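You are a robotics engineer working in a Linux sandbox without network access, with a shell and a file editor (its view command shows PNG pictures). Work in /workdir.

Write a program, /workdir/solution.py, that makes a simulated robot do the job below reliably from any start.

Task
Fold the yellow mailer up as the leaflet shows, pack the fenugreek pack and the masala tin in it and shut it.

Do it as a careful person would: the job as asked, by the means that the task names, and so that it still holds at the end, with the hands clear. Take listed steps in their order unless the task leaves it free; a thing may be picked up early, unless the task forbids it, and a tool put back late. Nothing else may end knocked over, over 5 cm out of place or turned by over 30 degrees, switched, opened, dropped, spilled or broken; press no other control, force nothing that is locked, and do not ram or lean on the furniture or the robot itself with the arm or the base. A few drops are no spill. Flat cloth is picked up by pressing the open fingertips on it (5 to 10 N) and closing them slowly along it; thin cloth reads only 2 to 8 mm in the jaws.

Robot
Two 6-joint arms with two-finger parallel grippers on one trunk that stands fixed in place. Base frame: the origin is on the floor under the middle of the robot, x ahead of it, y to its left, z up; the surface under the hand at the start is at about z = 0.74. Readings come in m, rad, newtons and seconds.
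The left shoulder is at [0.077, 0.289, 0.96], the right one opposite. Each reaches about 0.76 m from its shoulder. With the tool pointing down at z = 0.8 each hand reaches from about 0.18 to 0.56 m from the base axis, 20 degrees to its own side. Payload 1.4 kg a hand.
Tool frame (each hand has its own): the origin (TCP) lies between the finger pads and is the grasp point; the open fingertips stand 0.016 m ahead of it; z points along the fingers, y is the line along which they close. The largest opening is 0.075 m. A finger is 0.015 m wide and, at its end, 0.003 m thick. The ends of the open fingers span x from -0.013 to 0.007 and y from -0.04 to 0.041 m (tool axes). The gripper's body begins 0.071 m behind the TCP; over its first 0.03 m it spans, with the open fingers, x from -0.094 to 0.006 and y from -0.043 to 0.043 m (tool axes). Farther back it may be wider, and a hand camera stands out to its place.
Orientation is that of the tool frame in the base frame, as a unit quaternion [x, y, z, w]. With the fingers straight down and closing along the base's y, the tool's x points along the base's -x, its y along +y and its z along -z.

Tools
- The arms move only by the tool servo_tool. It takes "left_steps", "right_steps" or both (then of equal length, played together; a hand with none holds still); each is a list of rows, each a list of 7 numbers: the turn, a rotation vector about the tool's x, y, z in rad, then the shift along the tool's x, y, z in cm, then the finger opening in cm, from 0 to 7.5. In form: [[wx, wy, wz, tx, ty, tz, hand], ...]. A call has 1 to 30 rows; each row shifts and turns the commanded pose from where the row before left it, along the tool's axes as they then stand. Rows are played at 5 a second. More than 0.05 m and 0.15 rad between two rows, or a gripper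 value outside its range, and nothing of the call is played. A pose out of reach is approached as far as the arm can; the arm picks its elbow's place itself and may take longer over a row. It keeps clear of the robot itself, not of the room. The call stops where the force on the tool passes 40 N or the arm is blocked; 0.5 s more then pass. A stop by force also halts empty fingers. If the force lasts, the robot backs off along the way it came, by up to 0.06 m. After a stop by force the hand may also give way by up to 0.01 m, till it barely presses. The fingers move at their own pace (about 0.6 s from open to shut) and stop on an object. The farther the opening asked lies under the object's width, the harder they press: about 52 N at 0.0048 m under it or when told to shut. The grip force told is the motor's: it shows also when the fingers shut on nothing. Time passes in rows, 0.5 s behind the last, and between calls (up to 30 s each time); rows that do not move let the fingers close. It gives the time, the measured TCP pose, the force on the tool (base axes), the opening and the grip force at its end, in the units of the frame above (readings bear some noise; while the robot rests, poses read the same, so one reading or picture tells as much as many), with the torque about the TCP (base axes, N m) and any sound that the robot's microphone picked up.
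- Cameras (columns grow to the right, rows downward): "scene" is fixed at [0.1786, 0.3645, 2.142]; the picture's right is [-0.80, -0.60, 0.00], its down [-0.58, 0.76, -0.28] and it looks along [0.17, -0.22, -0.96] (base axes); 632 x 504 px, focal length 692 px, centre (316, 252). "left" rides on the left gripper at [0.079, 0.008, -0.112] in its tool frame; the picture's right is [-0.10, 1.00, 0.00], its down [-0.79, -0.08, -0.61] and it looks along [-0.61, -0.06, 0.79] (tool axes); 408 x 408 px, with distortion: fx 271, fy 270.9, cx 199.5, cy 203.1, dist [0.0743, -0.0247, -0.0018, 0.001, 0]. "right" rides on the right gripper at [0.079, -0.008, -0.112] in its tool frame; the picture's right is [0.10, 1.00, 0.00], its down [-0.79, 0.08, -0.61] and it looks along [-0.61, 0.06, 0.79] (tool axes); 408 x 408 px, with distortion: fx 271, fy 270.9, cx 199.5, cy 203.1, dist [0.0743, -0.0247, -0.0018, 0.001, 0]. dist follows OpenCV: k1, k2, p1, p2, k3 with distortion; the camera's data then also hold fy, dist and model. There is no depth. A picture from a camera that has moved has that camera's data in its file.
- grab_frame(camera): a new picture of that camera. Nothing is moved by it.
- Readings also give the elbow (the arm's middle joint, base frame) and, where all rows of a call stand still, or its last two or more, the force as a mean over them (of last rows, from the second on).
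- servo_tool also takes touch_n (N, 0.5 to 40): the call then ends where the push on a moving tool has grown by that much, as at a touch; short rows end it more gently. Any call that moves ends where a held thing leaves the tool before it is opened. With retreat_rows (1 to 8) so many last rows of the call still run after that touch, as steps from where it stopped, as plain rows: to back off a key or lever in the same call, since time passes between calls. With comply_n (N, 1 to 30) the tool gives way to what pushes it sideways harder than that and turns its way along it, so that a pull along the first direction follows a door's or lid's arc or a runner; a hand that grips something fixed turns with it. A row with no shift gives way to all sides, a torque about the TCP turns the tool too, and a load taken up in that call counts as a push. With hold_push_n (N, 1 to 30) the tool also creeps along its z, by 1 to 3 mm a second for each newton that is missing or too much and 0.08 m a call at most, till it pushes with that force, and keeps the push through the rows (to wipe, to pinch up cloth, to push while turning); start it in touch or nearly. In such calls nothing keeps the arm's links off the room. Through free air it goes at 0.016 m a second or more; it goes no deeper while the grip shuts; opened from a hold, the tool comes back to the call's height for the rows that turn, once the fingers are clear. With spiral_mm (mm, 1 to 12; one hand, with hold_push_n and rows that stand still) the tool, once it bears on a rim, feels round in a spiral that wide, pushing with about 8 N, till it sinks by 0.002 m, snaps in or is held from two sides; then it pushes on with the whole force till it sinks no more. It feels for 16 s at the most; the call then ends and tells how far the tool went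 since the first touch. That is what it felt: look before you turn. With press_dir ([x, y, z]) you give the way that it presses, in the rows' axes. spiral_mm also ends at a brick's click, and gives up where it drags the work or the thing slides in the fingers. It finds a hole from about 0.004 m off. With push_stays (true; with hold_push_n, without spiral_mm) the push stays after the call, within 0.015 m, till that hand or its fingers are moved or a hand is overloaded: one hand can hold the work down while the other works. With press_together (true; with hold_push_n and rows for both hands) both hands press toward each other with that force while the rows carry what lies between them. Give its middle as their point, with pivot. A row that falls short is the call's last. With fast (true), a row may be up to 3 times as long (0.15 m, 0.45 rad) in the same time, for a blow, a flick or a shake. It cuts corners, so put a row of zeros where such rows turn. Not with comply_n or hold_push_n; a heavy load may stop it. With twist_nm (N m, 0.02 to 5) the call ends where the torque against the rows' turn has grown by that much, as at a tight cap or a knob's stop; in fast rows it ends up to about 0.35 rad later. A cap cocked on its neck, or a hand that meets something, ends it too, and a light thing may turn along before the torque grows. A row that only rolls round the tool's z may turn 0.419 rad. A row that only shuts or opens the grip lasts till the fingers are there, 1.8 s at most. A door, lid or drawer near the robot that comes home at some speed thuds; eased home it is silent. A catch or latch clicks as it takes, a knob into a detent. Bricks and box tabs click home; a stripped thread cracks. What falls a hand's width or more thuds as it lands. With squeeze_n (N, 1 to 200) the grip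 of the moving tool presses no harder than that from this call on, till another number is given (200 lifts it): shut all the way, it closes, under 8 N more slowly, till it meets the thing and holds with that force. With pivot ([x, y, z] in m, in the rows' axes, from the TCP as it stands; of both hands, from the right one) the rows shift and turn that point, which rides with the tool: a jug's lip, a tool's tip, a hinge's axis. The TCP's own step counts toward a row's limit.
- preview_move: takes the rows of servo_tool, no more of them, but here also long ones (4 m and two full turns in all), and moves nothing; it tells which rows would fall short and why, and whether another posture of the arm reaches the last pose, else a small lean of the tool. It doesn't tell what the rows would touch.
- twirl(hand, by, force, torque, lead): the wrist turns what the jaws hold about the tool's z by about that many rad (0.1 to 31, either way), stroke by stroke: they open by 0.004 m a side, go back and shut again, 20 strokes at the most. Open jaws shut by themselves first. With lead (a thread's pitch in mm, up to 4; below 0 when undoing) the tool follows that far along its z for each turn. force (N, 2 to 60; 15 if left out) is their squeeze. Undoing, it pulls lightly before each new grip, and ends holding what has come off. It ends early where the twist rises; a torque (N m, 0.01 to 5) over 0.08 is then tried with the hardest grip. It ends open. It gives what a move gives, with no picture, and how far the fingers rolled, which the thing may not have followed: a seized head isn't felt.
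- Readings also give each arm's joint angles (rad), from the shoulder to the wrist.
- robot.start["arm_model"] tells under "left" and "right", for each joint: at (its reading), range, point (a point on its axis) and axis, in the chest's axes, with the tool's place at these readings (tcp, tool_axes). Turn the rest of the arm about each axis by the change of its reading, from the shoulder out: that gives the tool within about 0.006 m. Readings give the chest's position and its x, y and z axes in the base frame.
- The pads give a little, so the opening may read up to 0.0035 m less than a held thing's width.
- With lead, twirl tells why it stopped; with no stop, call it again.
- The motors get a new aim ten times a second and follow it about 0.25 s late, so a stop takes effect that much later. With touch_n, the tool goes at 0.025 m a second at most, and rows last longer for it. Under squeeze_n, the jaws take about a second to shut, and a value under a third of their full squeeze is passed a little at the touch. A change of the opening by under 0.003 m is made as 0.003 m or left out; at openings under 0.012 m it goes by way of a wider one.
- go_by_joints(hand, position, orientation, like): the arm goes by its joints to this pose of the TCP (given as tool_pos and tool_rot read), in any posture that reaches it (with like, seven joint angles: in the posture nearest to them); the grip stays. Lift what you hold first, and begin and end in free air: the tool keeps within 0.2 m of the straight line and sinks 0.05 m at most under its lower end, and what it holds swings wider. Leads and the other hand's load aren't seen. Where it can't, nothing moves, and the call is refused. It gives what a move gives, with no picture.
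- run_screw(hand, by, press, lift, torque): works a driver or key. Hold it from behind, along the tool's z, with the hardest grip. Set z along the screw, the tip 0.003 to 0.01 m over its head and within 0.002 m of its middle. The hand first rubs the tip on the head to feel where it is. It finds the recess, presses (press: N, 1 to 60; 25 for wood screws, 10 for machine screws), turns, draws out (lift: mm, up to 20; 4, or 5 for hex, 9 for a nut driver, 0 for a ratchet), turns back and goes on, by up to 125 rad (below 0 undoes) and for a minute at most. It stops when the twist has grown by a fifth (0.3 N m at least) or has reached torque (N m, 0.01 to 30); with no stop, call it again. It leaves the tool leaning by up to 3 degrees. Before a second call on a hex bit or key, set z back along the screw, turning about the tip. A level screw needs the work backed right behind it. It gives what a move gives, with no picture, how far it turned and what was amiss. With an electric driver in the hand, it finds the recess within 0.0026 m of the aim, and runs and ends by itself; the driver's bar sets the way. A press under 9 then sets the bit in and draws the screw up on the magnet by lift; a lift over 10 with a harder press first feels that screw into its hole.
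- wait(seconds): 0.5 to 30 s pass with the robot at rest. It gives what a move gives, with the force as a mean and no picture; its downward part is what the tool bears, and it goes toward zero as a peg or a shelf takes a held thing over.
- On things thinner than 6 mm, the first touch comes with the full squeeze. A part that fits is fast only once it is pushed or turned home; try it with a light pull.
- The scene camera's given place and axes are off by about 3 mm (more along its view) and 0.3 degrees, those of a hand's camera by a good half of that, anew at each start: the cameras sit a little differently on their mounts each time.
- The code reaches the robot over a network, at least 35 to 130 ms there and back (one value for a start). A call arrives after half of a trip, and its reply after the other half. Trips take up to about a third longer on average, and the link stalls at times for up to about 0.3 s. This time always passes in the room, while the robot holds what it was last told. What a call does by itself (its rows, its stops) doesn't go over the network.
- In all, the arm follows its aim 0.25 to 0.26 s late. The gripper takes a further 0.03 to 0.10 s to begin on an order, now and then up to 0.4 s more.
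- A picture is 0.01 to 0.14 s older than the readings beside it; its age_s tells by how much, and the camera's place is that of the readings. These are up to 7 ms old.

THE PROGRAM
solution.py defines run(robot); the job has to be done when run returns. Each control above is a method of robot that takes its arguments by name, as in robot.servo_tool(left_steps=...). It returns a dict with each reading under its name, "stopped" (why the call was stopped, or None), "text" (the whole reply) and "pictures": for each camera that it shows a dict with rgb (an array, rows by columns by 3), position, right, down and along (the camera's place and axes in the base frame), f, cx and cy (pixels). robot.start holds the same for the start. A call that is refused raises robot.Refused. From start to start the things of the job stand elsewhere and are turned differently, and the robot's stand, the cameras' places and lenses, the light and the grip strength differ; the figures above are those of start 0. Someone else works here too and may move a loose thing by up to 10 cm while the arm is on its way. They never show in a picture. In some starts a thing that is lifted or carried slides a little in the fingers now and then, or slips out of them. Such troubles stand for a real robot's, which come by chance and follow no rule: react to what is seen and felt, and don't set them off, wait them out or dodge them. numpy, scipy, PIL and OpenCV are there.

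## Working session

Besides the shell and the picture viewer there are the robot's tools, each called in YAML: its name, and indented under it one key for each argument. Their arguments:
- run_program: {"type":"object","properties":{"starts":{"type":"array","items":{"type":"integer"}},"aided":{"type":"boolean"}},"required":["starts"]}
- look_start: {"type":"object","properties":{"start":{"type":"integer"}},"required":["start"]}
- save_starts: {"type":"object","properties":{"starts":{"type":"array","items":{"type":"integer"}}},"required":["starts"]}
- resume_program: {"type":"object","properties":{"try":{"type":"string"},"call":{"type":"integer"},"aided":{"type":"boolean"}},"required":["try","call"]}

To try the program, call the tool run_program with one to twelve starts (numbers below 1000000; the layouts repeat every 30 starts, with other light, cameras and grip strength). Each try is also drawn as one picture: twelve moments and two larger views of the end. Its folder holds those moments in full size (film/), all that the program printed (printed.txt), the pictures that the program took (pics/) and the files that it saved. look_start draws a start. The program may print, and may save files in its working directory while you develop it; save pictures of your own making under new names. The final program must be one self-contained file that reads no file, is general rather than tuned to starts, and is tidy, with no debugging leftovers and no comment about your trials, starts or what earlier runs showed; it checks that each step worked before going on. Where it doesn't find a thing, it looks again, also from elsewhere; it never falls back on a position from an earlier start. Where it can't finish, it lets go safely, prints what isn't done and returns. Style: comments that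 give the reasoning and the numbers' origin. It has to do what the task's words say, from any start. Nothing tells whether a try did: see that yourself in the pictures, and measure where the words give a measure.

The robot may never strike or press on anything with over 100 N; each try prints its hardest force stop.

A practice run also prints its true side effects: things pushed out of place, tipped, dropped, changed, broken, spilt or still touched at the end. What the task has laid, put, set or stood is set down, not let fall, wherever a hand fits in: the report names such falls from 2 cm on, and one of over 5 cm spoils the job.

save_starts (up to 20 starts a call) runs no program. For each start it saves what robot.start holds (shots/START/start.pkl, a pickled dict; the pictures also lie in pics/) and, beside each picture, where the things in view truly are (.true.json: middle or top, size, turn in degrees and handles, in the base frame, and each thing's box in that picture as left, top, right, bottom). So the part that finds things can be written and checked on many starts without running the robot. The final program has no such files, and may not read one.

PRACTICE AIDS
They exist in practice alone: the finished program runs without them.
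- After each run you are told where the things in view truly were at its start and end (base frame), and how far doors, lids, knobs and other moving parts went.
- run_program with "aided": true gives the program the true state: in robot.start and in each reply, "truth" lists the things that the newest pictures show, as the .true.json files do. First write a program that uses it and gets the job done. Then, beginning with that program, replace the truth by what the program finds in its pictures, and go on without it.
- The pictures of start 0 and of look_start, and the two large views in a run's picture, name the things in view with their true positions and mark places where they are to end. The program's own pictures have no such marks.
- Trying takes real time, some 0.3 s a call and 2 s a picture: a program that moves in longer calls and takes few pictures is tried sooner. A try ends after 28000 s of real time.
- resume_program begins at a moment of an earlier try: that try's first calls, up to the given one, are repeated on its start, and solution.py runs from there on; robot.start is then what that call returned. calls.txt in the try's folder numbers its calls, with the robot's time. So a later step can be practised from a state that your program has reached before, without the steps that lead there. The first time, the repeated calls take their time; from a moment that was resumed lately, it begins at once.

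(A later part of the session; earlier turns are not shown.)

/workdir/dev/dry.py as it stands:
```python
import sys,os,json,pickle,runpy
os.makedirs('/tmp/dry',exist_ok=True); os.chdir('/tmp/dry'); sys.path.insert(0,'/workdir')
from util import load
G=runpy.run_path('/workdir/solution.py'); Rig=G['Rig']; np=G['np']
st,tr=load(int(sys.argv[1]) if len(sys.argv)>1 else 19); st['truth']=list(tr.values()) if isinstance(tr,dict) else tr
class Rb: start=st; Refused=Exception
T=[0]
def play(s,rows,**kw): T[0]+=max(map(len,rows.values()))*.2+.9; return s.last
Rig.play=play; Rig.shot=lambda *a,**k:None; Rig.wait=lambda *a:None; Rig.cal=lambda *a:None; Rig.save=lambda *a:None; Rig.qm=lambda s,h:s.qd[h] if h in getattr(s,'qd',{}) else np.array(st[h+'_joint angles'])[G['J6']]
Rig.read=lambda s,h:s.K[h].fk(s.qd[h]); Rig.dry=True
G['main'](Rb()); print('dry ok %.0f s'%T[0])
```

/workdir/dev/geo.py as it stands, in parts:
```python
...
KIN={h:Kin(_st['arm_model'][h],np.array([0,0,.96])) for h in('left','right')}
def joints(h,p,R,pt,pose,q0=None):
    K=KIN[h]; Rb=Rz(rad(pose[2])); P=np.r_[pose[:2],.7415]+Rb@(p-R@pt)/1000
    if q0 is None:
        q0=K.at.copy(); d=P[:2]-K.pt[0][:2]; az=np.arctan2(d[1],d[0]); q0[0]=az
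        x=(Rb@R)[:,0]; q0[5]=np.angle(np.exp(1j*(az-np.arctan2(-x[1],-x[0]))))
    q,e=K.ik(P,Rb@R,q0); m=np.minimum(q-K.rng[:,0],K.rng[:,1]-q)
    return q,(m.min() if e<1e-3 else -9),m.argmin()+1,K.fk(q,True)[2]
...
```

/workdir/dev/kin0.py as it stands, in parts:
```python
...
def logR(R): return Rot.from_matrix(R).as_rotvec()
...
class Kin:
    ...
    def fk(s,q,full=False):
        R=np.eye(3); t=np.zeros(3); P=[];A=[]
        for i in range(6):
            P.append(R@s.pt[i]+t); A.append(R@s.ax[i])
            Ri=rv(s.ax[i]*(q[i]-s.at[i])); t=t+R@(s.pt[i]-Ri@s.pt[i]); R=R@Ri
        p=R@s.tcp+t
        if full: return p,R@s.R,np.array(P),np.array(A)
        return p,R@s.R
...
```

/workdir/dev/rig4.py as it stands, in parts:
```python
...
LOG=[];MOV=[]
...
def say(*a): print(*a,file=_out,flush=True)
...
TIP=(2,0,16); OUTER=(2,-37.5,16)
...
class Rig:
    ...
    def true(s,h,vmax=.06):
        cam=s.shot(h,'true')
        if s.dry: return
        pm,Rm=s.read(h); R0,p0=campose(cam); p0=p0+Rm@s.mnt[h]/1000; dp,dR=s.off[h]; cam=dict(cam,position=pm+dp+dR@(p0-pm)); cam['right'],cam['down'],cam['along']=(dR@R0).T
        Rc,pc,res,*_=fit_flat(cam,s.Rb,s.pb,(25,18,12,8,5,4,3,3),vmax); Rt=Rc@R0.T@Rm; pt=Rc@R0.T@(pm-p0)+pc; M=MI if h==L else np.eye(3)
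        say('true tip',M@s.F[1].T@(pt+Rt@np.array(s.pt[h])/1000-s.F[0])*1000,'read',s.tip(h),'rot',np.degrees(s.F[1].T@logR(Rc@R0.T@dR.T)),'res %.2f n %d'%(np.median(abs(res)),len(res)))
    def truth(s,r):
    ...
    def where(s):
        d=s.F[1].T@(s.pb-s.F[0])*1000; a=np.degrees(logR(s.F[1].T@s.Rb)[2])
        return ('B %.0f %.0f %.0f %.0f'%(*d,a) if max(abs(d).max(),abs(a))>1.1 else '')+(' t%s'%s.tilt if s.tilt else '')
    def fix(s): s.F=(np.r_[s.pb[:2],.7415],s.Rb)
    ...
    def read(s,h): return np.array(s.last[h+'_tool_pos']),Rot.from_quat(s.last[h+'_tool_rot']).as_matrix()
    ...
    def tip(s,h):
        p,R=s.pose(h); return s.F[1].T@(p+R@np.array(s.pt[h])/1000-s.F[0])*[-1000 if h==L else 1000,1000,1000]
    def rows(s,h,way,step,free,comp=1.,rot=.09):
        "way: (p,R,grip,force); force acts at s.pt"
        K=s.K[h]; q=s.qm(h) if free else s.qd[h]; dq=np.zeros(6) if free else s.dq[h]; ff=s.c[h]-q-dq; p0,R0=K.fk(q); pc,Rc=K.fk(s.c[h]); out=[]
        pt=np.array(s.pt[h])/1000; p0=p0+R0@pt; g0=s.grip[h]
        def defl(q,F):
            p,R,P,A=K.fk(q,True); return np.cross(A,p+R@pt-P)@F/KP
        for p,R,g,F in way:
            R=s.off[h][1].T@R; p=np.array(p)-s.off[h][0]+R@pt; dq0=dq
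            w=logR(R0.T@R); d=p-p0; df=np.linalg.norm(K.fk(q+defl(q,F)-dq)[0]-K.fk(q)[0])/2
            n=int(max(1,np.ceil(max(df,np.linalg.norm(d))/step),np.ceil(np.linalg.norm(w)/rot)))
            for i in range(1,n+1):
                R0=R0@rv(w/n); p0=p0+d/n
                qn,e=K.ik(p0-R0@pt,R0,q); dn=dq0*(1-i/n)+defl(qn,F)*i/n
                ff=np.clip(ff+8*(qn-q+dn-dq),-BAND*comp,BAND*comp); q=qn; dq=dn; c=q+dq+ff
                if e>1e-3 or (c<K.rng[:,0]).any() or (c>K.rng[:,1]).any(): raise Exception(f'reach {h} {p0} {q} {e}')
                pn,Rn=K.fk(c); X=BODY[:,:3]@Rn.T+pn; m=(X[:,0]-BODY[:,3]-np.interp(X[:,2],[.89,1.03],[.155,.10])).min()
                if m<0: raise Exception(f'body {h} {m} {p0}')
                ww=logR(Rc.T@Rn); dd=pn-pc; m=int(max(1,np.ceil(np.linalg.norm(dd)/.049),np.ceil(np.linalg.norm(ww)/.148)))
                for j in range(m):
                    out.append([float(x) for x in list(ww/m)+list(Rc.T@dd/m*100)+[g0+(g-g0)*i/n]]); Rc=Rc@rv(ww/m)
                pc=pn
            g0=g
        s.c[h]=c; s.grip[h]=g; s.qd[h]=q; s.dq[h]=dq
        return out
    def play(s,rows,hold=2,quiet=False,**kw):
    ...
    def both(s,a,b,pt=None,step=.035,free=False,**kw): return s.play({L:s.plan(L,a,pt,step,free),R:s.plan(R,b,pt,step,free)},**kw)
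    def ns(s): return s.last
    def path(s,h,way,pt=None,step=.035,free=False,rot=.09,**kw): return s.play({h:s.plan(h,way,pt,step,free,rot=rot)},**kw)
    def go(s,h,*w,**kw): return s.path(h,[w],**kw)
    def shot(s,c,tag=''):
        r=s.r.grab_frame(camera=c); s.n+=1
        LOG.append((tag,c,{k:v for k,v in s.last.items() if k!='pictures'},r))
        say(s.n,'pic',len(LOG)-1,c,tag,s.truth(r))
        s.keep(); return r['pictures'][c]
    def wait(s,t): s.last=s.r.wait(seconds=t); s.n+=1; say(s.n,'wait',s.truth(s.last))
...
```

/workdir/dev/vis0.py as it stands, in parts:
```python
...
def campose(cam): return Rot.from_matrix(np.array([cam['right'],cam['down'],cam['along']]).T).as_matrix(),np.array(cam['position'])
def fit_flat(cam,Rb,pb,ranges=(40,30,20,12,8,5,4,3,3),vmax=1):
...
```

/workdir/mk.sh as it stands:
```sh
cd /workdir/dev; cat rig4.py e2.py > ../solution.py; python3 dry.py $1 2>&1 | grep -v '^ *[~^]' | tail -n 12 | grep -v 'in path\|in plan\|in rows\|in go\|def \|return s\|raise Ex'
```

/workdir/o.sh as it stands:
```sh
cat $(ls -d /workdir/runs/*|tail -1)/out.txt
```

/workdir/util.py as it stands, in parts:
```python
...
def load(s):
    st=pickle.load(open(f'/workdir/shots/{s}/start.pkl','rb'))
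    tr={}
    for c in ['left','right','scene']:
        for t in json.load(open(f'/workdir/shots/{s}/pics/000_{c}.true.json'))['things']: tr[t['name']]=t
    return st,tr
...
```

```bash
cd /workdir; cat dev/geo.py; cat util.py
```

```text
# offline geometry: card, hand and arm models in the box frame (mm)
import numpy as np, cv2, pickle
from kin0 import *
from scipy.spatial import ConvexHull, cKDTree
np.set_printoptions(precision=1,suppress=True,linewidth=170)
rad=np.radians
D0=np.array([[0,-1,0],[-1,0,0],[0,0,-1.]]).T
MI=np.diag([-1.,1,1]); MT=np.diag([1.,-1,1])
def O(yaw=0,pitch=0,tilt=0,lift=0): return Rx(rad(lift))@Rz(rad(yaw))@Ry(rad(tilt))@Rx(rad(pitch))@D0
def sym(h): return h+[(-u,v) for u,v in h[::-1]]
EAR=[(100,66),(153,66),(157,70),(157,106),(133,119),(100,122)]
PAN={'B':(None,None,None,sym([(103,-61.5),(103,61.5)])),
 'FW':('B',(0,-61.5),(-1,0),sym([(100,-61.5),(100,-124.5)])),
 'BW':('B',(0,61.5),(1,0),sym([(100,61.5),(100,125)])),
 'L':('BW',(0,125),(1,0),sym([(92,125),(92,243)])),
 'TF':('L',(0,243),(1,0),sym([(87,243),(87,280),(81,294),(67,300)]))}
for n,s in(('R',1),('L',-1)):
    m=lambda P:[(s*u,v) for u,v in P]
    PAN[n+'FE']=('FW',(s*100,0),(0,-s),m([(u,-v) for u,v in EAR])); PAN[n+'BE']=('BW',(s*100,0),(0,-s),m(EAR))
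    PAN[n+'OW']=('B',(s*103.2,0),(0,-s),m([(103.2,-61.5),(166.3,-61.5),(166.3,61.5),(103.2,61.5)]))
    PAN[n+'WT']=(n+'OW',(s*166.3,0),(0,-s),m([(166.3,-58.5),(173,-58.5),(173,58.5),(166.3,58.5)]))
    PAN[n+'IW']=(n+'WT',(s*173,0),(0,-s),m([(173,-58.5),(235,-56),(235,56),(173,58.5)]))
    PAN[n+'LW']=('L',(s*92,0),(0,-s),m([(92,125),(110,135),(130,156),(146,180),(146,217),(92,236)]))
def frames(ang):
    T={}
    for k,(par,p,a,_) in PAN.items():
        if par is None: T[k]=(np.eye(3),np.zeros(3)); continue
        R=rv(np.r_[a,0]*rad(ang.get(k,0))); p=np.r_[p,0]; Rp,tp=T[par]; T[k]=(Rp@R,tp+Rp@(p-R@p))
    return T
def at(ang,k,u,v,w=0): R,t=frames(ang)[k]; return R@[u,v,w]+t
def pdist(k,T,X):
    R,t=T[k]; Y=(X-t)@R; P=np.array(PAN[k][3],float); e=np.roll(P,-1,0)-P; d=Y[:,None,:2]-P
    s=np.clip((d*e).sum(2)/(e*e).sum(1),0,1); dd=np.linalg.norm(d-s[...,None]*e,axis=2).min(1)
    c=d[...,0]*e[:,1]-d[...,1]*e[:,0]; ins=(c>=0).all(1)|(c<=0).all(1)
    return np.hypot(np.where(ins,0,dd),Y[:,2])-1.5
SEC=[(16,-2,6,3),(4,-13,6,3.5),(-19,-30,7,7.5),(-43,-46,8,17),(-60,-80,8,24)]
def box(x0,x1,y0,y1,z0,z1): return np.array([(x,y,z) for x in(x0,x1) for y in(y0,y1) for z in(z0,z1)],float)
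def cyl(c,r,z0,z1): return np.array([(c+r*np.cos(a),r*np.sin(a),z) for a in np.arange(8)*np.pi/4 for z in(z0,z1)])
def pieces(g):
    o={}
    for s in(1,-1):
        for i,(a,b) in enumerate(zip(SEC,SEC[1:])):
            o[f'f{"+" if s>0 else "-"}{i}']=np.array([(x,s*(g*5+y),z) for z,x0,x1,t in(a,b) for x in(x0,x1) for y in(0,t)],float)
    o['rail']=box(-94,8,-45,45,-101,-60); o['motor']=cyl(-44,32,-100,-195); o['cam']=box(68,100,-22,22,-136,-104); o['stalk']=box(-14,70,-8,8,-130,-115)
    return o
_c={}
def cloud(g):
    if g not in _c:
        X=[];N=[]
        for k,V in pieces(g).items():
            d=2.5 if k[0]=='f' else 6
            for tri in V[ConvexHull(V).simplices]:
                n=int(np.linalg.norm(tri-np.roll(tri,1,0),axis=1).max()/d)+1
                W=np.array([(i,j,n-i-j) for i in range(n+1) for j in range(n+1-i)])/n; P=W@tri
                X.append(P); N+=[k]*len(P)
        X=np.vstack(X); N=np.array(N); _,i=np.unique(np.round(X/np.where(np.char.startswith(N,'f'),2,5)[:,None]),axis=0,return_index=True); _c[g]=X[i],N[i]
    return _c[g]
def mirror(p,R,pt): return MI@p,MI@R@MT,MT@pt
def hand(p,R,g,pt):
    X,N=cloud(g); return (X-pt)@R.T+p,N
def clear(H,ang,lim=10):
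    X,N=H; T=frames(ang); o=[]
    for k in PAN:
        d=pdist(k,T,X); i=d.argmin()
        if d[i]<lim: o.append(f'{k}:{N[i]}={d[i]:.0f}')
    nf=~np.char.startswith(N,'f'); i=X[nf,2].argmin()
    if X[nf,2][i]<30: o.append(f'table:{N[nf][i]}={X[nf,2][i]:.0f}')
    return ' '.join(o)
_st=pickle.load(open('/workdir/shots/19/start.pkl','rb'))
KIN={h:Kin(_st['arm_model'][h],np.array([0,0,.96])) for h in('left','right')}
def joints(h,p,R,pt,pose,q0=None):
    K=KIN[h]; Rb=Rz(rad(pose[2])); P=np.r_[pose[:2],.7415]+Rb@(p-R@pt)/1000
    if q0 is None:
        q0=K.at.copy(); d=P[:2]-K.pt[0][:2]; az=np.arctan2(d[1],d[0]); q0[0]=az
        x=(Rb@R)[:,0]; q0[5]=np.angle(np.exp(1j*(az-np.arctan2(-x[1],-x[0]))))
    q,e=K.ik(P,Rb@R,q0); m=np.minimum(q-K.rng[:,0],K.rng[:,1]-q)
    return q,(m.min() if e<1e-3 else -9),m.argmin()+1,K.fk(q,True)[2]
def skel(P):
    t=np.linspace(0,1,12)[:,None]; return np.vstack([P[i]+(P[i+1]-P[i])*t for i in(2,3,4)])
def armgap(PL,PR): return cKDTree(skel(PL)).query(skel(PR))[0].min()*1000
def draw(ang,hands,views=((0,0),(90,0),(0,90)),sc=.8,size=(420,330),c=(0,30,90)):
    T=frames(ang); F=[]
    for k in PAN:
        R,t=T[k]; F.append((np.c_[PAN[k][3],np.zeros(len(PAN[k][3]))]@R.T+t,(40,190,230)))
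    for p,R,g,pt in hands:
        for V in pieces(g).values():
            V=(V-pt)@R.T+p
            for s in ConvexHull(V).simplices: F.append((V[s],(120,110,110)))
    ims=[]
    for az,el in views:
        Rv=Rx(rad(el))@Rz(rad(-az)); W,H=size; im=np.full((H,W,3),255,np.uint8); zb=np.full((H,W),1e9); yy,xx=np.mgrid[:H,:W]
        for V,col in F:
            V=(V-c)@Rv.T; q=np.c_[W/2+V[:,0]*sc,H/2-V[:,2]*sc]; n=np.cross(V[1]-V[0],V[2]-V[0]); n/=np.linalg.norm(n)+1e-9
            m=np.zeros((H,W),np.uint8); cv2.fillPoly(m,[q.round().astype(np.int32)],1)
            z=np.clip(V[0,1]-(n[0]*((xx-W/2)/sc-V[0,0])+n[2]*((H/2-yy)/sc-V[0,2]))/(n[1] if abs(n[1])>1e-3 else 1e-3),V[:,1].min(),V[:,1].max())
            k=(m>0)&(z<zb); zb[k]=z[k]; im[k]=np.array(col)*(.55+.45*abs(n@[.3,.8,.52]))
            if col[0]==40: cv2.polylines(im,[q.round().astype(np.int32)],True,(0,70,140),1)
        ims.append(im)
    return np.hstack(ims)
POSES=[(.36,.05,-90),(.36,.17,-90),(.40,.17,-90),(.35,.26,-90),(.40,.33,-90)]
def check(title,steps,poses=POSES,pic=None,lim=10):
    "steps: (ang,{hand:(p,R,g,pt)})"
    print('==',title); ims=[]; Q={}
    for i,(ang,hs) in enumerate(steps):
        o=[]; H={h:hand(*v) for h,v in hs.items()}
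        for h,v in hs.items():
            if i and h in steps[i-1][1] and v is steps[i-1][1][h] and ang is steps[i-1][0]: continue
            o.append(h[0]+'['+clear(H[h],ang,lim)+']')
        gap=[]; bad=[]
        for j,ps in enumerate(poses):
            J={h:joints(h,v[0],v[1],v[3],ps) for h,v in hs.items()}
            for h,x in J.items():
                if x[1]<.1: bad.append(f'{j}{h[0]}'+(f'J{x[2]}={x[1]:.2f}' if x[1]>-9 else 'far'))
                v=hs[h]; X=(H[h][0]@Rz(rad(ps[2])).T)/1000+[ps[0],ps[1],.7415]; xm=min(X[:,0].min(),x[3][3:,0].min()-.04)
                if xm<.145: bad.append(f'{j}{h[0]}x={xm:.3f}')
            if len(J)==2: gap.append(armgap(J['left'][3],J['right'][3]))
        if gap: o.append('gap %.0f/%.0f'%(min(gap),cKDTree(H['left'][0]).query(H['right'][0][::3])[0].min()))
        print(i,*o,*bad)
        if pic and i in pic: ims.append(draw(ang,hs.values()))
    if ims: cv2.imwrite('/workdir/v/a.png',np.vstack(ims))
TIP=np.array([2,0,16.])
def Rh(p,o,g=0,pt=TIP): return (np.array(p,float),O(*o),g,np.array(pt,float))
def Lh(p,o,g=0,pt=TIP):
    p,R,pt=mirror(np.array(p,float),O(*o),np.array(pt,float)); return (p,R,g,pt)
OUTER=(2,-37.5,16)
P1=[(.31,.22,-85),(.35,.08,-90),(.36,.2,-85),(.42,.2,-85),(.42,.05,-90)]
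def arc(c,r,a): return (c+r*np.cos(rad(a)),r*np.sin(rad(a)))
def margin(v,angs,skip=(),tipz=-5):
    "smallest clearance of a hand to the card in these states; the fingertips may touch the panels in skip"
    p,R,g,pt=v; X0,N=cloud(g); X0=X0[::3]; N=N[::3]; X=(X0-pt)@R.T+p; far=X0[:,2]<tipz; m=X[~np.char.startswith(N,'f'),2].min()-5
    for ang in angs:
        T=frames(ang)
        for k in PAN:
            m=min(m,pdist(k,T,X[X0[:,2]<-30] if k in skip else X).min())
    return m
def ikm(h,v,poses=P1):
    o=[]
    for ps in poses:
        q,m,_,P=joints(h,v[0],v[1],v[3],ps); o.append(min(m if m>-9 else -1,(P[3:,0].min()-.17)*5))
    return min(o)
import json,pickle,cv2,numpy as np
def load(s):
    st=pickle.load(open(f'/workdir/shots/{s}/start.pkl','rb'))
    tr={}
    for c in ['left','right','scene']:
        for t in json.load(open(f'/workdir/shots/{s}/pics/000_{c}.true.json'))['things']: tr[t['name']]=t
    return st,tr
def project(cam,P):
    P=np.asarray(P,float); d=P-np.array(cam['position'])
    x=d@np.array(cam['right']); y=d@np.array(cam['down']); z=d@np.array(cam['along'])
    x=x/z;y=y/z
    if cam.get('dist') is not None:
        k1,k2,p1,p2,k3=cam['dist']; r2=x*x+y*y
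        g=1+k1*r2+k2*r2*r2+k3*r2**3
        x,y=x*g+2*p1*x*y+p2*(r2+2*x*x), y*g+p1*(r2+2*y*y)+2*p2*x*y
    return np.stack([cam['f']*x+cam['cx'],cam.get('fy',cam['f'])*y+cam['cy']],-1)
def boxframe(tr):
    a=np.array(tr['yellow mailer left inner wall']['pivot'])-np.array(tr['yellow mailer right inner wall']['pivot']) if 'yellow mailer left inner wall' in tr and 'yellow mailer right inner wall' in tr else None
    yaw=np.radians(tr['yellow mailer']['yaw']) if a is None else np.arctan2(-a[1],-a[0])
    c=np.array(tr['yellow mailer']['centre'])
    return c,yaw
def rectify(cam,c,yaw,z,xr=(-.27,.27),yr=(-.16,.34),res=0.0005,rgb=None):
    u=np.arange(xr[0],xr[1],res); v=np.arange(yr[1],yr[0],-res)
    U,V=np.meshgrid(u,v)
    P=np.stack([c[0]+U*np.cos(yaw)-V*np.sin(yaw),c[1]+U*np.sin(yaw)+V*np.cos(yaw),U*0+z],-1)
    q=project(cam,P).astype(np.float32)
    return cv2.remap(cam['rgb'] if rgb is None else rgb,q[...,0],q[...,1],cv2.INTER_CUBIC)
```

View /workdir/start0/pics/000_scene.png

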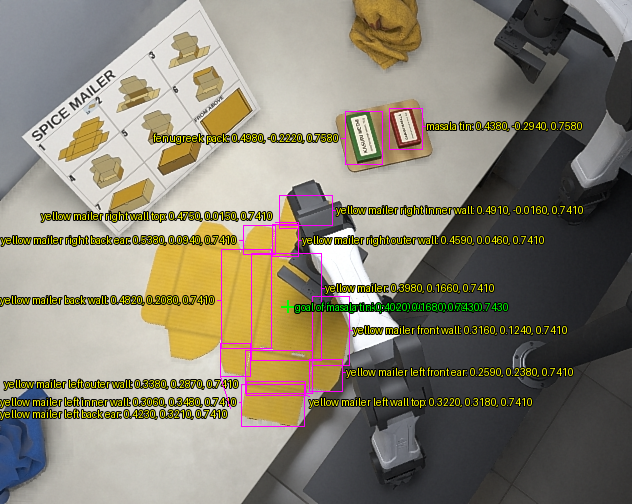

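```bash
cd /workdir; ls runs/036_start19 runs/036_start19/film; cat runs/036_start19/out.txt; python3 -c "
import json
d=json.load(open('shots/19/pics/000_scene.true.json'))
for t in d['things']: print(t)
print([k for k in d if k!='things'])
"
```

```text
runs/036_start19:
calls.txt
film
film.png
log.pkl
out.txt
pics
printed.txt
solution.py
st

runs/036_start19/film:
00_124s.png
01_124s.png
02_132s.png
03_132s.png
04_132s.png
05_140s.png
06_140s.png
07_148s.png
08_148s.png
09_148s.png
10_154s.png
11_154s.png
60 l 36 -84 2.8 r -0 -0 -0 F 0 -1 1 w75 |  BW=71
61 pic 0 left true BW=71
true tip [ 41.864 -86.452   4.842] read [ 36.414 -83.593   2.839] rot [ 1.322  0.269 -0.115] res 0.29 n 76
62 l 38 -87 -0.3 r -1 0 -0 F 1 -3 21 w75 |  BW=71
63 l 38 -83 -0.7 r -0 0 -0 F 2 -2 21 w62 | B -0 -2 1 0 BW=71
64 pic 1 left true BW=71
true tip [ 43.218 -85.737   3.096] read [ 37.806 -83.328  -0.749] rot [ 1.544  0.214 -0.351] res 0.17 n 60
65 l 38 -56 0.1 r 0 1 -0 F -1 -1 16 w62 | B -0 -2 1 0 BW=71 FW=5
66 l 37 -56 -0.2 r 1 1 -0 F -0 -3 17 w62 | B -0 -2 -0 0 BW=71 FW=9
67 l 37 -55 -0.2 r 1 1 -1 F -1 -3 16 w61 | B -0 -2 -0 0 BW=71 FW=16
68 l 36 -56 -0.5 r 0 1 -1 F -1 -2 16 w59 |  BW=71 FW=26
69 l 34 -49 -9.0 r 2 -0 -1 F -1 -2 14 w31 | B 1 -4 1 1 BW=66 FW=6
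70 l 31 -43 -21.1 r 4 -2 -1 F -1 -2 10 w0 | B 2 -6 -0 1 BW=48 FW=6
71 l 32 -69 3.0 r -4 -0 1 F 1 -2 17 w74 | B 2 -6 1 1 BW=53 FW=5
{'name': 'yellow mailer', 'centre': [0.354, 0.083, 0.741], 'size': [0.206, 0.123, 0.003], 'yaw': -92.0, 'tilt': 0, 'foot_top_z': [0.74, 0.743], 'box': [266, 274, 347, 390]}
{'name': 'fenugreek pack', 'centre': [0.507, -0.314, 0.758], 'size': [0.11, 0.054, 0.018], 'yaw': -88.0, 'tilt': 0, 'foot_top_z': [0.749, 0.767], 'box': [313, 126, 352, 174]}
{'name': 'yellow mailer inside', 'top': [0.358, 0.083, 0.743], 'size': [0.162, 0.096], 'yaw': -92.0}
{'name': 'masala tin', 'centre': [0.413, -0.318, 0.758], 'size': [0.085, 0.052, 0.018], 'yaw': -88.0, 'tilt': 0, 'foot_top_z': [0.749, 0.767], 'box': [353, 144, 385, 183]}
{'name': 'yellow mailer front wall', 'centre': [0.261, 0.086, 0.741], 'moves': 'turns', 'axis': [0.03, 1.0, 0.0], 'pivot': [0.293, 0.085, 0.741], 'now': 0.0, 'shut_open': [90.0, 0.0], 'box': [321, 332, 380, 404]}
{'name': 'yellow mailer right front ear', 'centre': [0.258, -0.042, 0.741], 'handles': [[0.262, -0.064, 0.741]], 'moves': 'turns', 'axis': [-1.0, 0.03, 0.0], 'pivot': [0.257, -0.014, 0.741], 'now': -0.0, 'shut_open': [90.0, 0.0]}
{'name': 'yellow mailer right outer wall', 'centre': [0.35, -0.052, 0.741], 'moves': 'turns', 'axis': [-1.0, 0.03, 0.0], 'pivot': [0.351, -0.02, 0.741], 'now': 0.0, 'shut_open': [90.0, 0.0], 'box': [314, 250, 332, 277]}
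{'name': 'yellow mailer left front ear', 'centre': [0.266, 0.213, 0.741], 'handles': [[0.271, 0.235, 0.741]], 'moves': 'turns', 'axis': [1.0, -0.03, 0.0], 'pivot': [0.263, 0.186, 0.741], 'now': -0.0, 'shut_open': [90.0, 0.0], 'box': [310, 390, 349, 427]}
{'name': 'yellow mailer right inner wall', 'centre': [0.348, -0.121, 0.741], 'handles': [[0.347, -0.144, 0.741]], 'moves': 'turns', 'axis': [-1.0, 0.03, 0.0], 'pivot': [0.349, -0.09, 0.741], 'now': 0.0, 'shut_open': [90.0, 0.0]}
{'name': 'yellow mailer right wall top', 'centre': [0.349, -0.087, 0.741], 'moves': 'turns', 'axis': [-1.0, 0.03, 0.0], 'pivot': [0.349, -0.083, 0.741], 'now': 0.0, 'shut_open': [90.0, 0.0]}
{'name': 'yellow mailer left outer wall', 'centre': [0.358, 0.218, 0.741], 'moves': 'turns', 'axis': [1.0, -0.03, 0.0], 'pivot': [0.357, 0.186, 0.741], 'now': 0.0, 'shut_open': [90.0, 0.0], 'box': [250, 361, 321, 421]}
{'name': 'yellow mailer back wall', 'centre': [0.447, 0.08, 0.741], 'moves': 'turns', 'axis': [-0.03, -1.0, 0.0], 'pivot': [0.415, 0.081, 0.741], 'now': -0.0, 'shut_open': [90.0, 0.0], 'box': [240, 263, 313, 359]}
{'name': 'bamboo board', 'centre': [0.46, -0.316, 0.744], 'size': [0.14, 0.19, 0.009], 'yaw': -88.0, 'tilt': 0, 'foot_top_z': [0.74, 0.749], 'box': [304, 124, 393, 197]}
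{'name': 'yellow mailer right back ear', 'centre': [0.442, -0.047, 0.741], 'handles': [[0.437, -0.069, 0.741]], 'moves': 'turns', 'axis': [-1.0, 0.03, 0.0], 'pivot': [0.445, -0.02, 0.741], 'now': 0.0, 'shut_open': [90.0, 0.0], 'box': [289, 245, 323, 275]}
{'name': 'yellow mailer left wall top', 'centre': [0.359, 0.253, 0.741], 'moves': 'turns', 'axis': [1.0, -0.03, 0.0], 'pivot': [0.359, 0.249, 0.741], 'now': 0.0, 'shut_open': [90.0, 0.0], 'box': [250, 391, 304, 423]}
{'name': 'yellow mailer left back ear', 'centre': [0.45, 0.208, 0.741], 'handles': [[0.446, 0.23, 0.741]], 'moves': 'turns', 'axis': [1.0, -0.03, 0.0], 'pivot': [0.451, 0.18, 0.741], 'now': 0.0, 'shut_open': [90.0, 0.0], 'box': [233, 345, 266, 383]}
['time_s']
```

```bash
cd /workdir; cat > dev/e2.py <<'E'
def bite(g,h,u,th=45):
    MID=(2,-11,16); IN=(2,-38.5,16); o=(90,8,-2.3)
    g.path(h,[(u,-80,45,o,7.5),(u,-80,4,o)],MID,step=.02); g.true(h,1)
    g.go(h,u,-80,.5,o,None,(0,0,-16),quiet=True)
    g.go(h,u,-80,.5,o,0,(0,0,-16),squeeze_n=8,hold=6)
    w=g.last[h+'_gripper_width']*500; IN=(2,-w-1,16); g.pt[h]=np.array(IN)*[1,-1 if h==L else 1,1]; v=g.tip(h)[1]
    for t in(15,30,th):
        g.go(h,u,v,1.5,(90,8,t),0,(0,0,-16),pt=IN,rot=.04)
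    g.go(h,u,v+4,1.5,(90,8,th),7.5,(0,0,-10),hold=4,quiet=True)
    g.path(h,[(u,v+4,1.5,(90,8,th)),(u,v+10,25,(90,8,th)),(u,v,60,(90,8,0))])
def main(robot):
    g=Rig(robot,'/workdir/runs/026_start19/a.pkl'); say(g.tip(L),g.tip(R),g.pb); g.fix()
    g.go(L,200,0,150,(60,10,0),pt=TIP,quiet=True)
    u=35; bite(g,R,u); g.fix(); bite(g,R,u); g.fix()
    def P(a,r=35): return (u,-61.5-r*np.cos(rad(a)),r*np.sin(rad(a)))
    a=g.ang['FW'] or 34
    g.path(R,[(u,-100,70,(90,8,-20),5.5),(*P(a),(90,8,-20))],TIP)
    g.go(R,*P(70),(90,8,-20),0,(0,0,-3),squeeze_n=40,hold=5,step=.004)
    for a in(100,120,140): g.path(R,[(*P(b),(90,8,b-90),0,(0,0,-4)) for b in(a-20,a-10,a)])
    g.wait(25)
    g.path(R,[(*P(b),(90,8,b-90),0,(0,0,-2)) for b in(120,100,80)])
    g.path(R,[(*P(80),(90,8,-10),4),(*P(80,90),(90,8,-10))]); g.wait(10)
E
sh mk.sh
```

```text
    u=35; bite(g,R,u); g.fix(); bite(g,R,u); g.fix()
  File "/workdir/solution.py", line 151, in bite
    g.go(h,u,v,1.5,(90,8,t),0,(0,0,-16),pt=IN,rot=.04)
Exception: reach right [0.264 0.049 0.743] [ 0.835  1.611  0.24   1.792  0.918 -0.847] 0.001055262278350566
```

```bash
cd /workdir/dev; cat > t.py <<'E'
from geo import *
np.set_printoptions(precision=2)
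print(KIN['left'].rng.T); print(KIN['left'].fk(KIN['left'].at,True)[2])
IN=(2,-32,16)
for xc,yc in[(.30,.08),(.35,.08),(.39,.08),(.43,.08),(.30,.22),(.35,.22),(.39,.22),(.43,.22),(.39,.32)]:
    o=[]
    for h,H in(('left',Lh),('right',Rh)):
      for u in(-60,60):
        for pitch in(-15,10,30):
            best=0
            for t in range(0,56,5):
                v=H((u,-57,1.5),(90,pitch,t),6,IN); q,m,j,_=joints(h,v[0],v[1],v[3],(xc,yc,-90))
                if m<.06: break
                best=t
            o.append('%2d'%best)
        o.append('|')
    print(xc,yc,*o)
E
python3 t.py
```

```text
[[-2.58 -1.54  0.03 -1.54  0.03 -2.06]
 [ 3.02  2.06  3.05  1.54  3.11  2.06]]
[[0.06 0.3  0.92]
 [0.07 0.29 0.96]
 [0.12 0.24 1.21]
 [0.31 0.07 1.21]
 [0.34 0.04 1.14]
 [0.31 0.07 1.1 ]]
0.3 0.08  0 50 55 |  0 55 55 |  0 30 55 | 25 50 55 |
0.35 0.08  0 45 55 |  0 50 55 |  0 20 50 | 15 40 55 |
0.39 0.08  0 35 50 |  0 45 50 |  0 10 40 | 10 35 50 |
0.43 0.08  0 30 45 |  0 35 45 |  0  5 30 |  5 25 40 |
0.3 0.22  0 55 55 |  0 55 55 |  0  0 15 |  0 25 55 |
0.35 0.22  0 50 55 |  0 50 50 |  0  0  0 |  0 15 45 |
0.39 0.22  0 45 50 |  0 45 45 |  0  0  0 |  0  5 35 |
0.43 0.22  0 35 40 |  0 40 40 |  0  0  0 |  0  0 25 |
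0.39 0.32  0 45 45 |  0 45  0 |  0  0  0 |  0  0  0 |
```

```bash
cd /workdir; cat > dev/e2.py <<'E'
PT=22
def bite(g,h,u,th=45):
    MID=(6,-11,16); o=(90,PT,-2.3)
    g.path(h,[(u,-80,45,o,7.5),(u,-80,4,o)],MID,step=.02); g.true(h,1)
    g.go(h,u,-80,.5,o,None,(0,0,-16),quiet=True)
    g.go(h,u,-80,.5,o,0,(0,0,-16),squeeze_n=8,hold=6)
    w=min(g.last[h+'_gripper_width']*500,33); IN=(6,-w-1,16); g.pt[h]=np.array(IN)*[1,-1 if h==L else 1,1]; v=g.tip(h)[1]
    for t in(15,30,th):
        g.go(h,u,v,1.5,(90,PT,t),0,(0,0,-16),pt=IN,rot=.04)
    g.go(h,u,v+4,1.5,(90,PT,th),7.5,(0,0,-10),hold=4,quiet=True)
    g.path(h,[(u,v+4,1.5,(90,PT,th)),(u,v+10,25,(90,PT,th)),(u,v,60,(90,PT,0))])
def main(robot):
    g=Rig(robot,'/workdir/runs/026_start19/a.pkl'); say(g.tip(L),g.tip(R),g.pb); g.fix()
    h=L; u=45; bite(g,h,u); g.fix(); bite(g,h,u); g.fix()
    def P(a,r=35): return (u,-61.5-r*np.cos(rad(a)),r*np.sin(rad(a)))
    a=34 if g.dry else g.ang['FW']
    g.path(h,[(u,-100,70,(90,PT,-20),5.5),(*P(a),(90,PT,-20))],TIP)
    g.go(h,*P(70),(90,PT,-20),0,(0,0,-3),squeeze_n=40,hold=5,step=.004)
    for a in(100,120,140): g.path(h,[(*P(b),(90,PT,b-90),0,(0,0,-4)) for b in(a-20,a-10,a)])
    g.wait(25)
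    g.path(h,[(*P(b),(90,PT,b-90),0,(0,0,-2)) for b in(120,100,80)])
    g.path(h,[(*P(80),(90,PT,-10),4),(*P(80,90),(90,PT,-10))]); g.wait(10)
E
sh mk.sh
```

```text
Traceback (most recent call last):
  File "/workdir/dev/dry.py", line 11, in <module>
    G['main'](Rb()); print('dry ok %.0f s'%T[0])
  File "/workdir/solution.py", line 162, in main
    for a in(100,120,140): g.path(h,[(*P(b),(90,PT,b-90),0,(0,0,-4)) for b in(a-20,a-10,a)])
Exception: reach left [0.321 0.133 0.765] [ 0.359  1.21   1.098  1.626  0.978 -1.34 ] 2.880572916308388e-07
```

resume_program:
  try: "026_start19"
  call: 10
  aided: true

```text
start 19: the program ran to its end; ended at 41 s after 8 calls; force stops 0; side effects: spice mailer is still touched; spice mailer front is still touched; picture: runs/037_start19/film.png
truly, at the start (base frame, m): yellow mailer middle [0.354, 0.083, 0.741], turned -92.0 degrees; fenugreek pack middle [0.507, -0.314, 0.758], turned -88.0 degrees; yellow mailer inside top [0.358, 0.083, 0.743], turned -92.0 degrees; masala tin middle [0.413, -0.318, 0.758], turned -88.0 degrees; yellow mailer front wall middle [0.261, 0.086, 0.741], turned to 0.0 degrees (shut 90.0, open 0.0); yellow mailer right front ear middle [0.258, -0.042, 0.741], turned to -0.0 degrees (shut 90.0, open 0.0); yellow mailer right outer wall middle [0.35, -0.052, 0.741], turned to 0.0 degrees (shut 90.0, open 0.0); yellow mailer left front ear middle [0.266, 0.213, 0.741], turned to -0.0 degrees (shut 90.0, open 0.0); yellow mailer right inner wall middle [0.348, -0.121, 0.741], turned to 0.0 degrees (shut 90.0, open 0.0); yellow mailer right wall top middle [0.349, -0.087, 0.741], turned to 0.0 degrees (shut 90.0, open 0.0); yellow mailer left outer wall middle [0.358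, 0.218, 0.741], turned to 0.0 degrees (shut 90.0, open 0.0); yellow mailer back wall middle [0.447, 0.08, 0.741], turned to -0.0 degrees (shut 90.0, open 0.0); bamboo board middle [0.46, -0.316, 0.744], turned -88.0 degrees; yellow mailer right back ear middle [0.442, -0.047, 0.741], turned to 0.0 degrees (shut 90.0, open 0.0); yellow mailer left wall top middle [0.359, 0.253, 0.741], turned to 0.0 degrees (shut 90.0, open 0.0); yellow mailer left back ear middle [0.45, 0.208, 0.741], turned to 0.0 degrees (shut 90.0, open 0.0)
truly, at the end (base frame, m): yellow mailer middle [0.356, 0.085, 0.741], turned -91.0 degrees; fenugreek pack middle [0.507, -0.314, 0.758], turned -88.0 degrees; yellow mailer inside top [0.36, 0.085, 0.743], turned -91.0 degrees; masala tin middle [0.413, -0.318, 0.758], turned -88.0 degrees; yellow mailer back wall middle [0.45, 0.083, 0.741], turned to -0.0 degrees (shut 90.0, open 0.0); yellow mailer front wall middle [0.264, 0.086, 0.741], turned to -0.0 degrees (shut 90.0, open 0.0); yellow mailer left front ear middle [0.267, 0.214, 0.742], turned to 0.1 degrees (shut 90.0, open 0.0); yellow mailer right back ear middle [0.446, -0.044, 0.742], turned to 0.0 degrees (shut 90.0, open 0.0); yellow mailer right outer wall middle [0.354, -0.05, 0.742], turned to 0.1 degrees (shut 90.0, open 0.0); yellow mailer left outer wall middle [0.359, 0.22, 0.742], turned to 0.1 degrees (shut 90.0, open 0.0); yellow mailer lid middle [0.541, 0.082, 0.742], turned to 0.0 degrees (shut 90.0, open 0.0); yellow mailer right wall top middle [0.354, -0.085, 0.742], turned to 0.0 degrees (shut 90.0, open 0.0); yellow mailer left wall top middle [0.359, 0.255, 0.742], turned to -0.0 degrees (shut 90.0, open 0.0); yellow mailer left back ear middle [0.45, 0.211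, 0.742], turned to 0.0 degrees (shut 90.0, open 0.0); yellow mailer right lid wing middle [0.54, -0.033, 0.742], turned to 0.0 degrees (shut 90.0, open 0.0); yellow mailer right front ear middle [0.263, -0.041, 0.742], turned to 0.0 degrees (shut 90.0, open 0.0)
truly, parts that move: yellow mailer front wall turns from 90 (shut) to 0 (open) degrees: 0 at the start, 0 to 0 on the way, -0 at the end; yellow mailer right front ear turns from 90 (shut) to 0 (open) degrees: -0 at the start, -0 to -0 on the way, 0 at the end; yellow mailer right outer wall turns from 90 (shut) to 0 (open) degrees: 0 at the start, 0 to 0.1 on the way, 0.1 at the end; yellow mailer left front ear turns from 90 (shut) to 0 (open) degrees: -0 at the start, -0 to 0.1 on the way, 0.1 at the end; yellow mailer right inner wall turns from 90 (shut) to 0 (open) degrees: 0 at the start, 0 to 0 on the way, 0 at the end; yellow mailer right wall top turns from 90 (shut) to 0 (open) degrees: 0 at the start, 0 to 0 on the way, 0 at the end; yellow mailer left outer wall turns from 90 (shut) to 0 (open) degrees: 0 at the start, 0 to 0.1 on the way, 0.1 at the end; yellow mailer back wall turns from 90 (shut) to 0 (open) degrees: -0 at the start, -0 to -0 on the way, -0 at the end
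```

```bash
sh /workdir/o.sh
```

```text
[148.627 192.575  39.216] [14.27  41.187 -0.595] [0.354 0.084 0.741]
11 l 47 -87 -0.2 r -1 0 -0 F -1 -0 2 w75 |  
12 pic 0 left true 
true tip [ 55.538 -89.285   4.429] read [ 47.084 -86.609  -0.165] rot [-0.32   0.604  0.078] res 0.29 n 137
14 l 50 -83 -2.5 r 0 1 -0 F -1 -2 22 w61 |  
15 l 48 -54 -2.4 r 2 1 -0 F -0 -0 14 w43 |  
!! ['the left forearm leant on something, up to 9 N']
16 l 45 -40 -9.6 r 6 -1 -4 F -5 -5 15 w8 |  
!! ['the left forearm leant on something, up to 14 N']
17 l 45 -56 -18.1 r 3 -3 -4 F -3 -7 11 w0 | B 2 3 -0 0 
!! ['left hand out of reach, approached as far as the arm can: row 1 (row 1: the arm would meet the other arm; short by 0.017 m and 0.035 rad)']
18 STOP B 2 3 -0 0 
```

```bash
cd /workdir; cat > dev/t.py <<'E'
import pickle,glob,numpy as np
np.set_printoptions(precision=0,suppress=True,linewidth=170)
BAND=np.array([7,21,16,12,15,14])
A={'left':[],'right':[]}
for d in sorted(glob.glob('runs/03[1-7]*')):
    M=pickle.load(open(d+'/log.pkl','rb'))[2]
    for h,c,qd,dq,qm,F,T in M:
        if abs(dq).max()==0 and np.linalg.norm(F)<30: A[h].append(np.r_[(c-qd)*1000,(c-qm)*1000,qm*1000])
for h,X in A.items():
    X=np.array(X); print(h,len(X))
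    for j in range(6):
        for s in(1,-1):
            k=X[:,j]*s>BAND[j]*.98; print(' J',j+1,s,k.sum(),np.percentile(X[k,6+j],[0,10,25,50,75,90,100]) if k.any() else '')
print(X[-1]); print(np.array(A['left'])[-3:])
E
python3 dev/t.py
```

```text
left 36
 J 1 1 16 [ 0.  1.  4.  7. 10. 15. 19.]
 J 1 -1 10 [-8. -5. -5. -1.  0.  2.  2.]
 J 2 1 13 [ 6. 12. 17. 20. 25. 27. 39.]
 J 2 -1 11 [-37. -33. -28. -17. -14. -12.   7.]
 J 3 1 13 [-1.  1.  3.  4. 12. 19. 20.]
 J 3 -1 12 [-39. -27. -25. -16. -10.  -6.   9.]
 J 4 1 14 [-4. -1.  4. 13. 20. 23. 25.]
 J 4 -1 11 [-24. -19. -16. -13. -10.  -7.  -5.]
 J 5 1 16 [-10.  -7.  -1.   6.   8.  11.  16.]
 J 5 -1 9 [-22. -21. -19. -18. -13.  -9.  -9.]
 J 6 1 11 [ 3.  8.  9. 12. 20. 21. 24.]
 J 6 -1 15 [-14. -11. -11.  -9.  -7.  -5.  -4.]
right 16
 J 1 1 5 [2. 3. 3. 6. 6. 6. 6.]
 J 1 -1 8 [-12.  -9.  -7.  -5.  -4.  -2.  -2.]
 J 2 1 8 [14. 18. 21. 24. 27. 28. 29.]
 J 2 -1 5 [-32. -32. -30. -22. -20. -15. -12.]
 J 3 1 7 [ 7.  7. 11. 17. 17. 18. 18.]
 J 3 -1 4 [-18. -18. -18. -17. -16. -15. -15.]
 J 4 1 5 [ 8.  9. 11. 13. 14. 14. 15.]
 J 4 -1 7 [-26. -25. -24. -18. -15. -13. -11.]
 J 5 1 5 [10. 11. 12. 13. 13. 13. 14.]
 J 5 -1 8 [-24. -21. -17. -15. -15. -13. -10.]
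 J 6 1 6 [ 6.  7.  7.  9. 11. 12. 12.]
 J 6 -1 7 [-18. -17. -17. -12. -12. -11. -10.]
[  -7.  -21.   16.   12.   15.   14.   -6.  -22.   15.   11.   12.    6.  511.  328. 1937.  606. 1388. -576.]
[[   7.   21.   16.  -12.   15.  -14.    4.   17.   -1.   -5.    6.   -8.  841.  244. 2525.  105. 1524. -750.]
 [  -7.   21.   16.  -12.  -15.  -14.   -4.   22.    8.   -7.  -10.   -9.  763.  405. 2309.  333. 1487. -806.]
 [   7.   21.   16.  -12.  -15.  -14.    3.   13.    4.   -9.   -9.  -10.  627.  286. 2515.  145. 1260. -990.]]
```

```bash
cd /workdir; python3 - <<'E'
s=open('dev/rig4.py').read()
s=s.replace("    def ns(s): return s.last\n","""    def settle(s,h,tol=1.,n=5,tag=''):
        K=s.K[h]; pt=np.array(s.pt[h])/1000; hist=[]; sg=np.sign(s.c[h]-s.qd[h]); 
        for i in range(n+1):
            q=s.qm(h); e=s.qd[h]-q; p,Rm=K.fk(q); pd,Rd=K.fk(s.qd[h]); err=np.linalg.norm(p+Rm@pt-pd-Rd@pt)*1000; hist.append(round(err,1))
            if err<tol or i==n or s.dry: break
            big=abs(e)>.0012; rev=big&(np.sign(e)!=sg); c=s.c[h]+np.where(big,e,0)+np.where(rev,np.sign(e)*BAND*1.1,0); sg=np.where(big,np.sign(e),sg)
            pc,Rc=K.fk(s.c[h]); pn,Rn=K.fk(c); s.c[h]=c
            s.play({h:[[float(x) for x in list(logR(Rc.T@Rn))+list(Rc.T@(pn-pc)*100)+[s.grip[h]]]]},hold=1,quiet=True)
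        say(s.n,'settle',hist,s.tip(h))
    def look(s,h,vmax=1):
        cam=s.shot(h,'look')
        if s.dry: return
        pm,Rm=s.read(h); R0,p0=campose(cam); p0=p0+Rm@s.mnt[h]/1000; dp,dR=s.off[h]; cam=dict(cam,position=pm+dp+dR@(p0-pm)); cam['right'],cam['down'],cam['along']=(dR@R0).T
        Rc,pc,res,*_=fit_flat(cam,s.Rb,s.pb,(25,18,12,8,5,4,3,3),vmax); a=s.tip(h)
        s.off[h]=(Rc@R0.T@(pm-p0)+pc-pm,Rc@R0.T); s.fix()
        say('look: moved',s.tip(h)-a,'rot',np.degrees(s.F[1].T@logR(Rc@R0.T@dR.T)),'res %.2f n %d'%(np.median(abs(res)),len(res)))
""")
s=s.replace("ff=np.clip(ff+8*(qn-q+dn-dq),-BAND*comp,BAND*comp);","ff=np.clip(ff+8*(qn-q+dn-dq),np.minimum(ff,-BAND*comp),np.maximum(ff,BAND*comp));")
s=s.replace("say(s.n,'pic',len(LOG)-1,c,tag,s.truth(r))","a=s.truth(r)\n        if tag not in('true','look'): say(s.n,'pic',len(LOG)-1,c,tag,a)")
open('dev/rig4.py','w').write(s)
E
cat > dev/e2.py <<'E'
def bite(g,h,u,th=45):
    MID=(5,-11,16); o=(90,8,-2.3)
    g.path(h,[(u,-79,45,o,7.5),(u,-79,10,o)],MID,step=.02); g.look(h); g.go(h,u,-79,7,o,quiet=True); g.settle(h); g.true(h,1)
    g.go(h,u,-79,.5,o,None,(0,0,-16))
    g.go(h,u,-79,.5,o,0,(0,0,-16),squeeze_n=8,hold=6); g.true(h,1)
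    w=np.clip(g.last[h+'_gripper_width']*500,30,34); IN=(5,-w-1,16); g.pt[h]=np.array(IN)*[1,-1 if h==L else 1,1]; v=g.tip(h)[1]
    for t in(15,30,th):
        o=(90,max(8,t*.5),t); g.go(h,u,v,1.5,o,0,(0,0,-16),pt=IN,rot=.04)
    g.go(h,u,v+4,1.5,o,7.5,(0,0,-10),hold=4,quiet=True)
    g.path(h,[(u,v+4,1.5,o),(u,v+10,25,o),(u,v,60,(90,8,0))])
def main(robot):
    g=Rig(robot,'/workdir/runs/026_start19/a.pkl'); g.fix(); PT=32
    g.go(L,200,0,150,(60,10,0),pt=TIP,quiet=True)
    g.path(R,[(14,41,1.5,(75,32,-5)),(14,41,40,(75,32,-5)),(250,0,120,(60,10,0))],TIP,free=True,quiet=True); g.fix()
    h=L; u=45; bite(g,h,u); g.fix(); bite(g,h,u); g.fix()
    def P(a,r=35): return (u,-61.5-r*np.cos(rad(a)),r*np.sin(rad(a)))
    a=34 if g.dry else g.ang['FW']
    if a<25: return
    g.path(h,[(u,-100,70,(90,PT,-20),5.5),(*P(a),(90,PT,-20))],TIP)
    g.go(h,*P(70),(90,PT,-20),0,(0,0,-3),squeeze_n=40,hold=5,step=.004)
    for a in(100,120,140): g.path(h,[(*P(b),(90,PT,b-90),0,(0,0,-4)) for b in(a-20,a-10,a)])
    g.wait(25)
    g.path(h,[(*P(b),(90,PT,b-90),0,(0,0,-2)) for b in(120,100,80)])
    g.path(h,[(*P(80),(90,PT,-10),4),(*P(80,90),(90,PT,-10))]); g.wait(10)
E
sh mk.sh
```

```text
dry ok 58 s
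```

resume_program:
  try: "026_start19"
  call: 10
  aided: true

```text
start 19: the program ran to its end; ended at 61 s after 23 calls; force stops 1, the hardest at 40 N; side effects: spice mailer is still touched; spice mailer front is still touched; picture: runs/038_start19/film.png
truly, at the start (base frame, m): yellow mailer middle [0.354, 0.083, 0.741], turned -92.0 degrees; fenugreek pack middle [0.507, -0.314, 0.758], turned -88.0 degrees; yellow mailer inside top [0.358, 0.083, 0.743], turned -92.0 degrees; masala tin middle [0.413, -0.318, 0.758], turned -88.0 degrees; yellow mailer front wall middle [0.261, 0.086, 0.741], turned to 0.0 degrees (shut 90.0, open 0.0); yellow mailer right front ear middle [0.258, -0.042, 0.741], turned to -0.0 degrees (shut 90.0, open 0.0); yellow mailer right outer wall middle [0.35, -0.052, 0.741], turned to 0.0 degrees (shut 90.0, open 0.0); yellow mailer left front ear middle [0.266, 0.213, 0.741], turned to -0.0 degrees (shut 90.0, open 0.0); yellow mailer right inner wall middle [0.348, -0.121, 0.741], turned to 0.0 degrees (shut 90.0, open 0.0); yellow mailer right wall top middle [0.349, -0.087, 0.741], turned to 0.0 degrees (shut 90.0, open 0.0); yellow mailer left outer wall middle [0.358, 0.218, 0.741], turned to 0.0 degrees (shut 90.0, open 0.0); yellow mailer back wall middle [0.447, 0.08, 0.741], turned to -0.0 degrees (shut 90.0, open 0.0); bamboo board middle [0.46, -0.316, 0.744], turned -88.0 degrees; yellow mailer right back ear middle [0.442, -0.047, 0.741], turned to 0.0 degrees (shut 90.0, open 0.0); yellow mailer left wall top middle [0.359, 0.253, 0.741], turned to 0.0 degrees (shut 90.0, open 0.0); yellow mailer left back ear middle [0.45, 0.208, 0.741], turned to 0.0 degrees (shut 90.0, open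 0.0)
truly, at the end (base frame, m): yellow mailer middle [0.348, 0.083, 0.742], turned -91.0 degrees; fenugreek pack middle [0.507, -0.314, 0.758], turned -88.0 degrees; yellow mailer inside top [0.352, 0.083, 0.743], turned -91.0 degrees; masala tin middle [0.413, -0.318, 0.758], turned -88.0 degrees; yellow mailer front wall middle [0.255, 0.085, 0.742], turned to 0.4 degrees (shut 90.0, open 0.0); yellow mailer left front ear middle [0.259, 0.212, 0.742], turned to 0.0 degrees (shut 90.0, open 0.0); yellow mailer left outer wall middle [0.351, 0.218, 0.742], turned to 0.0 degrees (shut 90.0, open 0.0); yellow mailer right inner wall middle [0.344, -0.121, 0.742], turned to -0.0 degrees (shut 90.0, open 0.0); yellow mailer left wall top middle [0.352, 0.252, 0.742], turned to -0.0 degrees (shut 90.0, open 0.0); yellow mailer right wall top middle [0.344, -0.087, 0.742], turned to -0.0 degrees (shut 90.0, open 0.0); yellow mailer right front ear middle [0.254, -0.043, 0.742], turned to 0.0 degrees (shut 90.0, open 0.0); yellow mailer right outer wall middle [0.345, -0.052, 0.742], turned to 0.0 degrees (shut 90.0, open 0.0); yellow mailer back wall middle [0.441, 0.081, 0.742], turned to -0.0 degrees (shut 90.0, open 0.0); yellow mailer left inner wall middle [0.353, 0.287, 0.742], turned to -0.0 degrees (shut 90.0, open 0.0); yellow mailer left back ear middle [0.443, 0.208, 0.742], turned to 0.0 degrees (shut 90.0, open 0.0); yellow mailer right back ear middle [0.437, -0.047, 0.742], turned to 0.0 degrees (shut 90.0, open 0.0)
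truly, parts that move: yellow mailer front wall turns from 90 (shut) to 0 (open) degrees: 0 at the start, 0 to 0.4 on the way, 0.4 at the end; yellow mailer right front ear turns from 90 (shut) to 0 (open) degrees: -0 at the start, -0 to -0 on the way, 0 at the end; yellow mailer right outer wall turns from 90 (shut) to 0 (open) degrees: 0 at the start, 0 to 0 on the way, 0 at the end; yellow mailer left front ear turns from 90 (shut) to 0 (open) degrees: -0 at the start, -0 to -0 on the way, 0 at the end; yellow mailer right inner wall turns from 90 (shut) to 0 (open) degrees: 0 at the start, 0 to 0 on the way, -0 at the end; yellow mailer right wall top turns from 90 (shut) to 0 (open) degrees: 0 at the start, 0 to 0 on the way, -0 at the end; yellow mailer left outer wall turns from 90 (shut) to 0 (open) degrees: 0 at the start, 0 to 0 on the way, 0 at the end; yellow mailer back wall turns from 90 (shut) to 0 (open) degrees: -0 at the start, -0 to -0 on the way, -0 at the end
```

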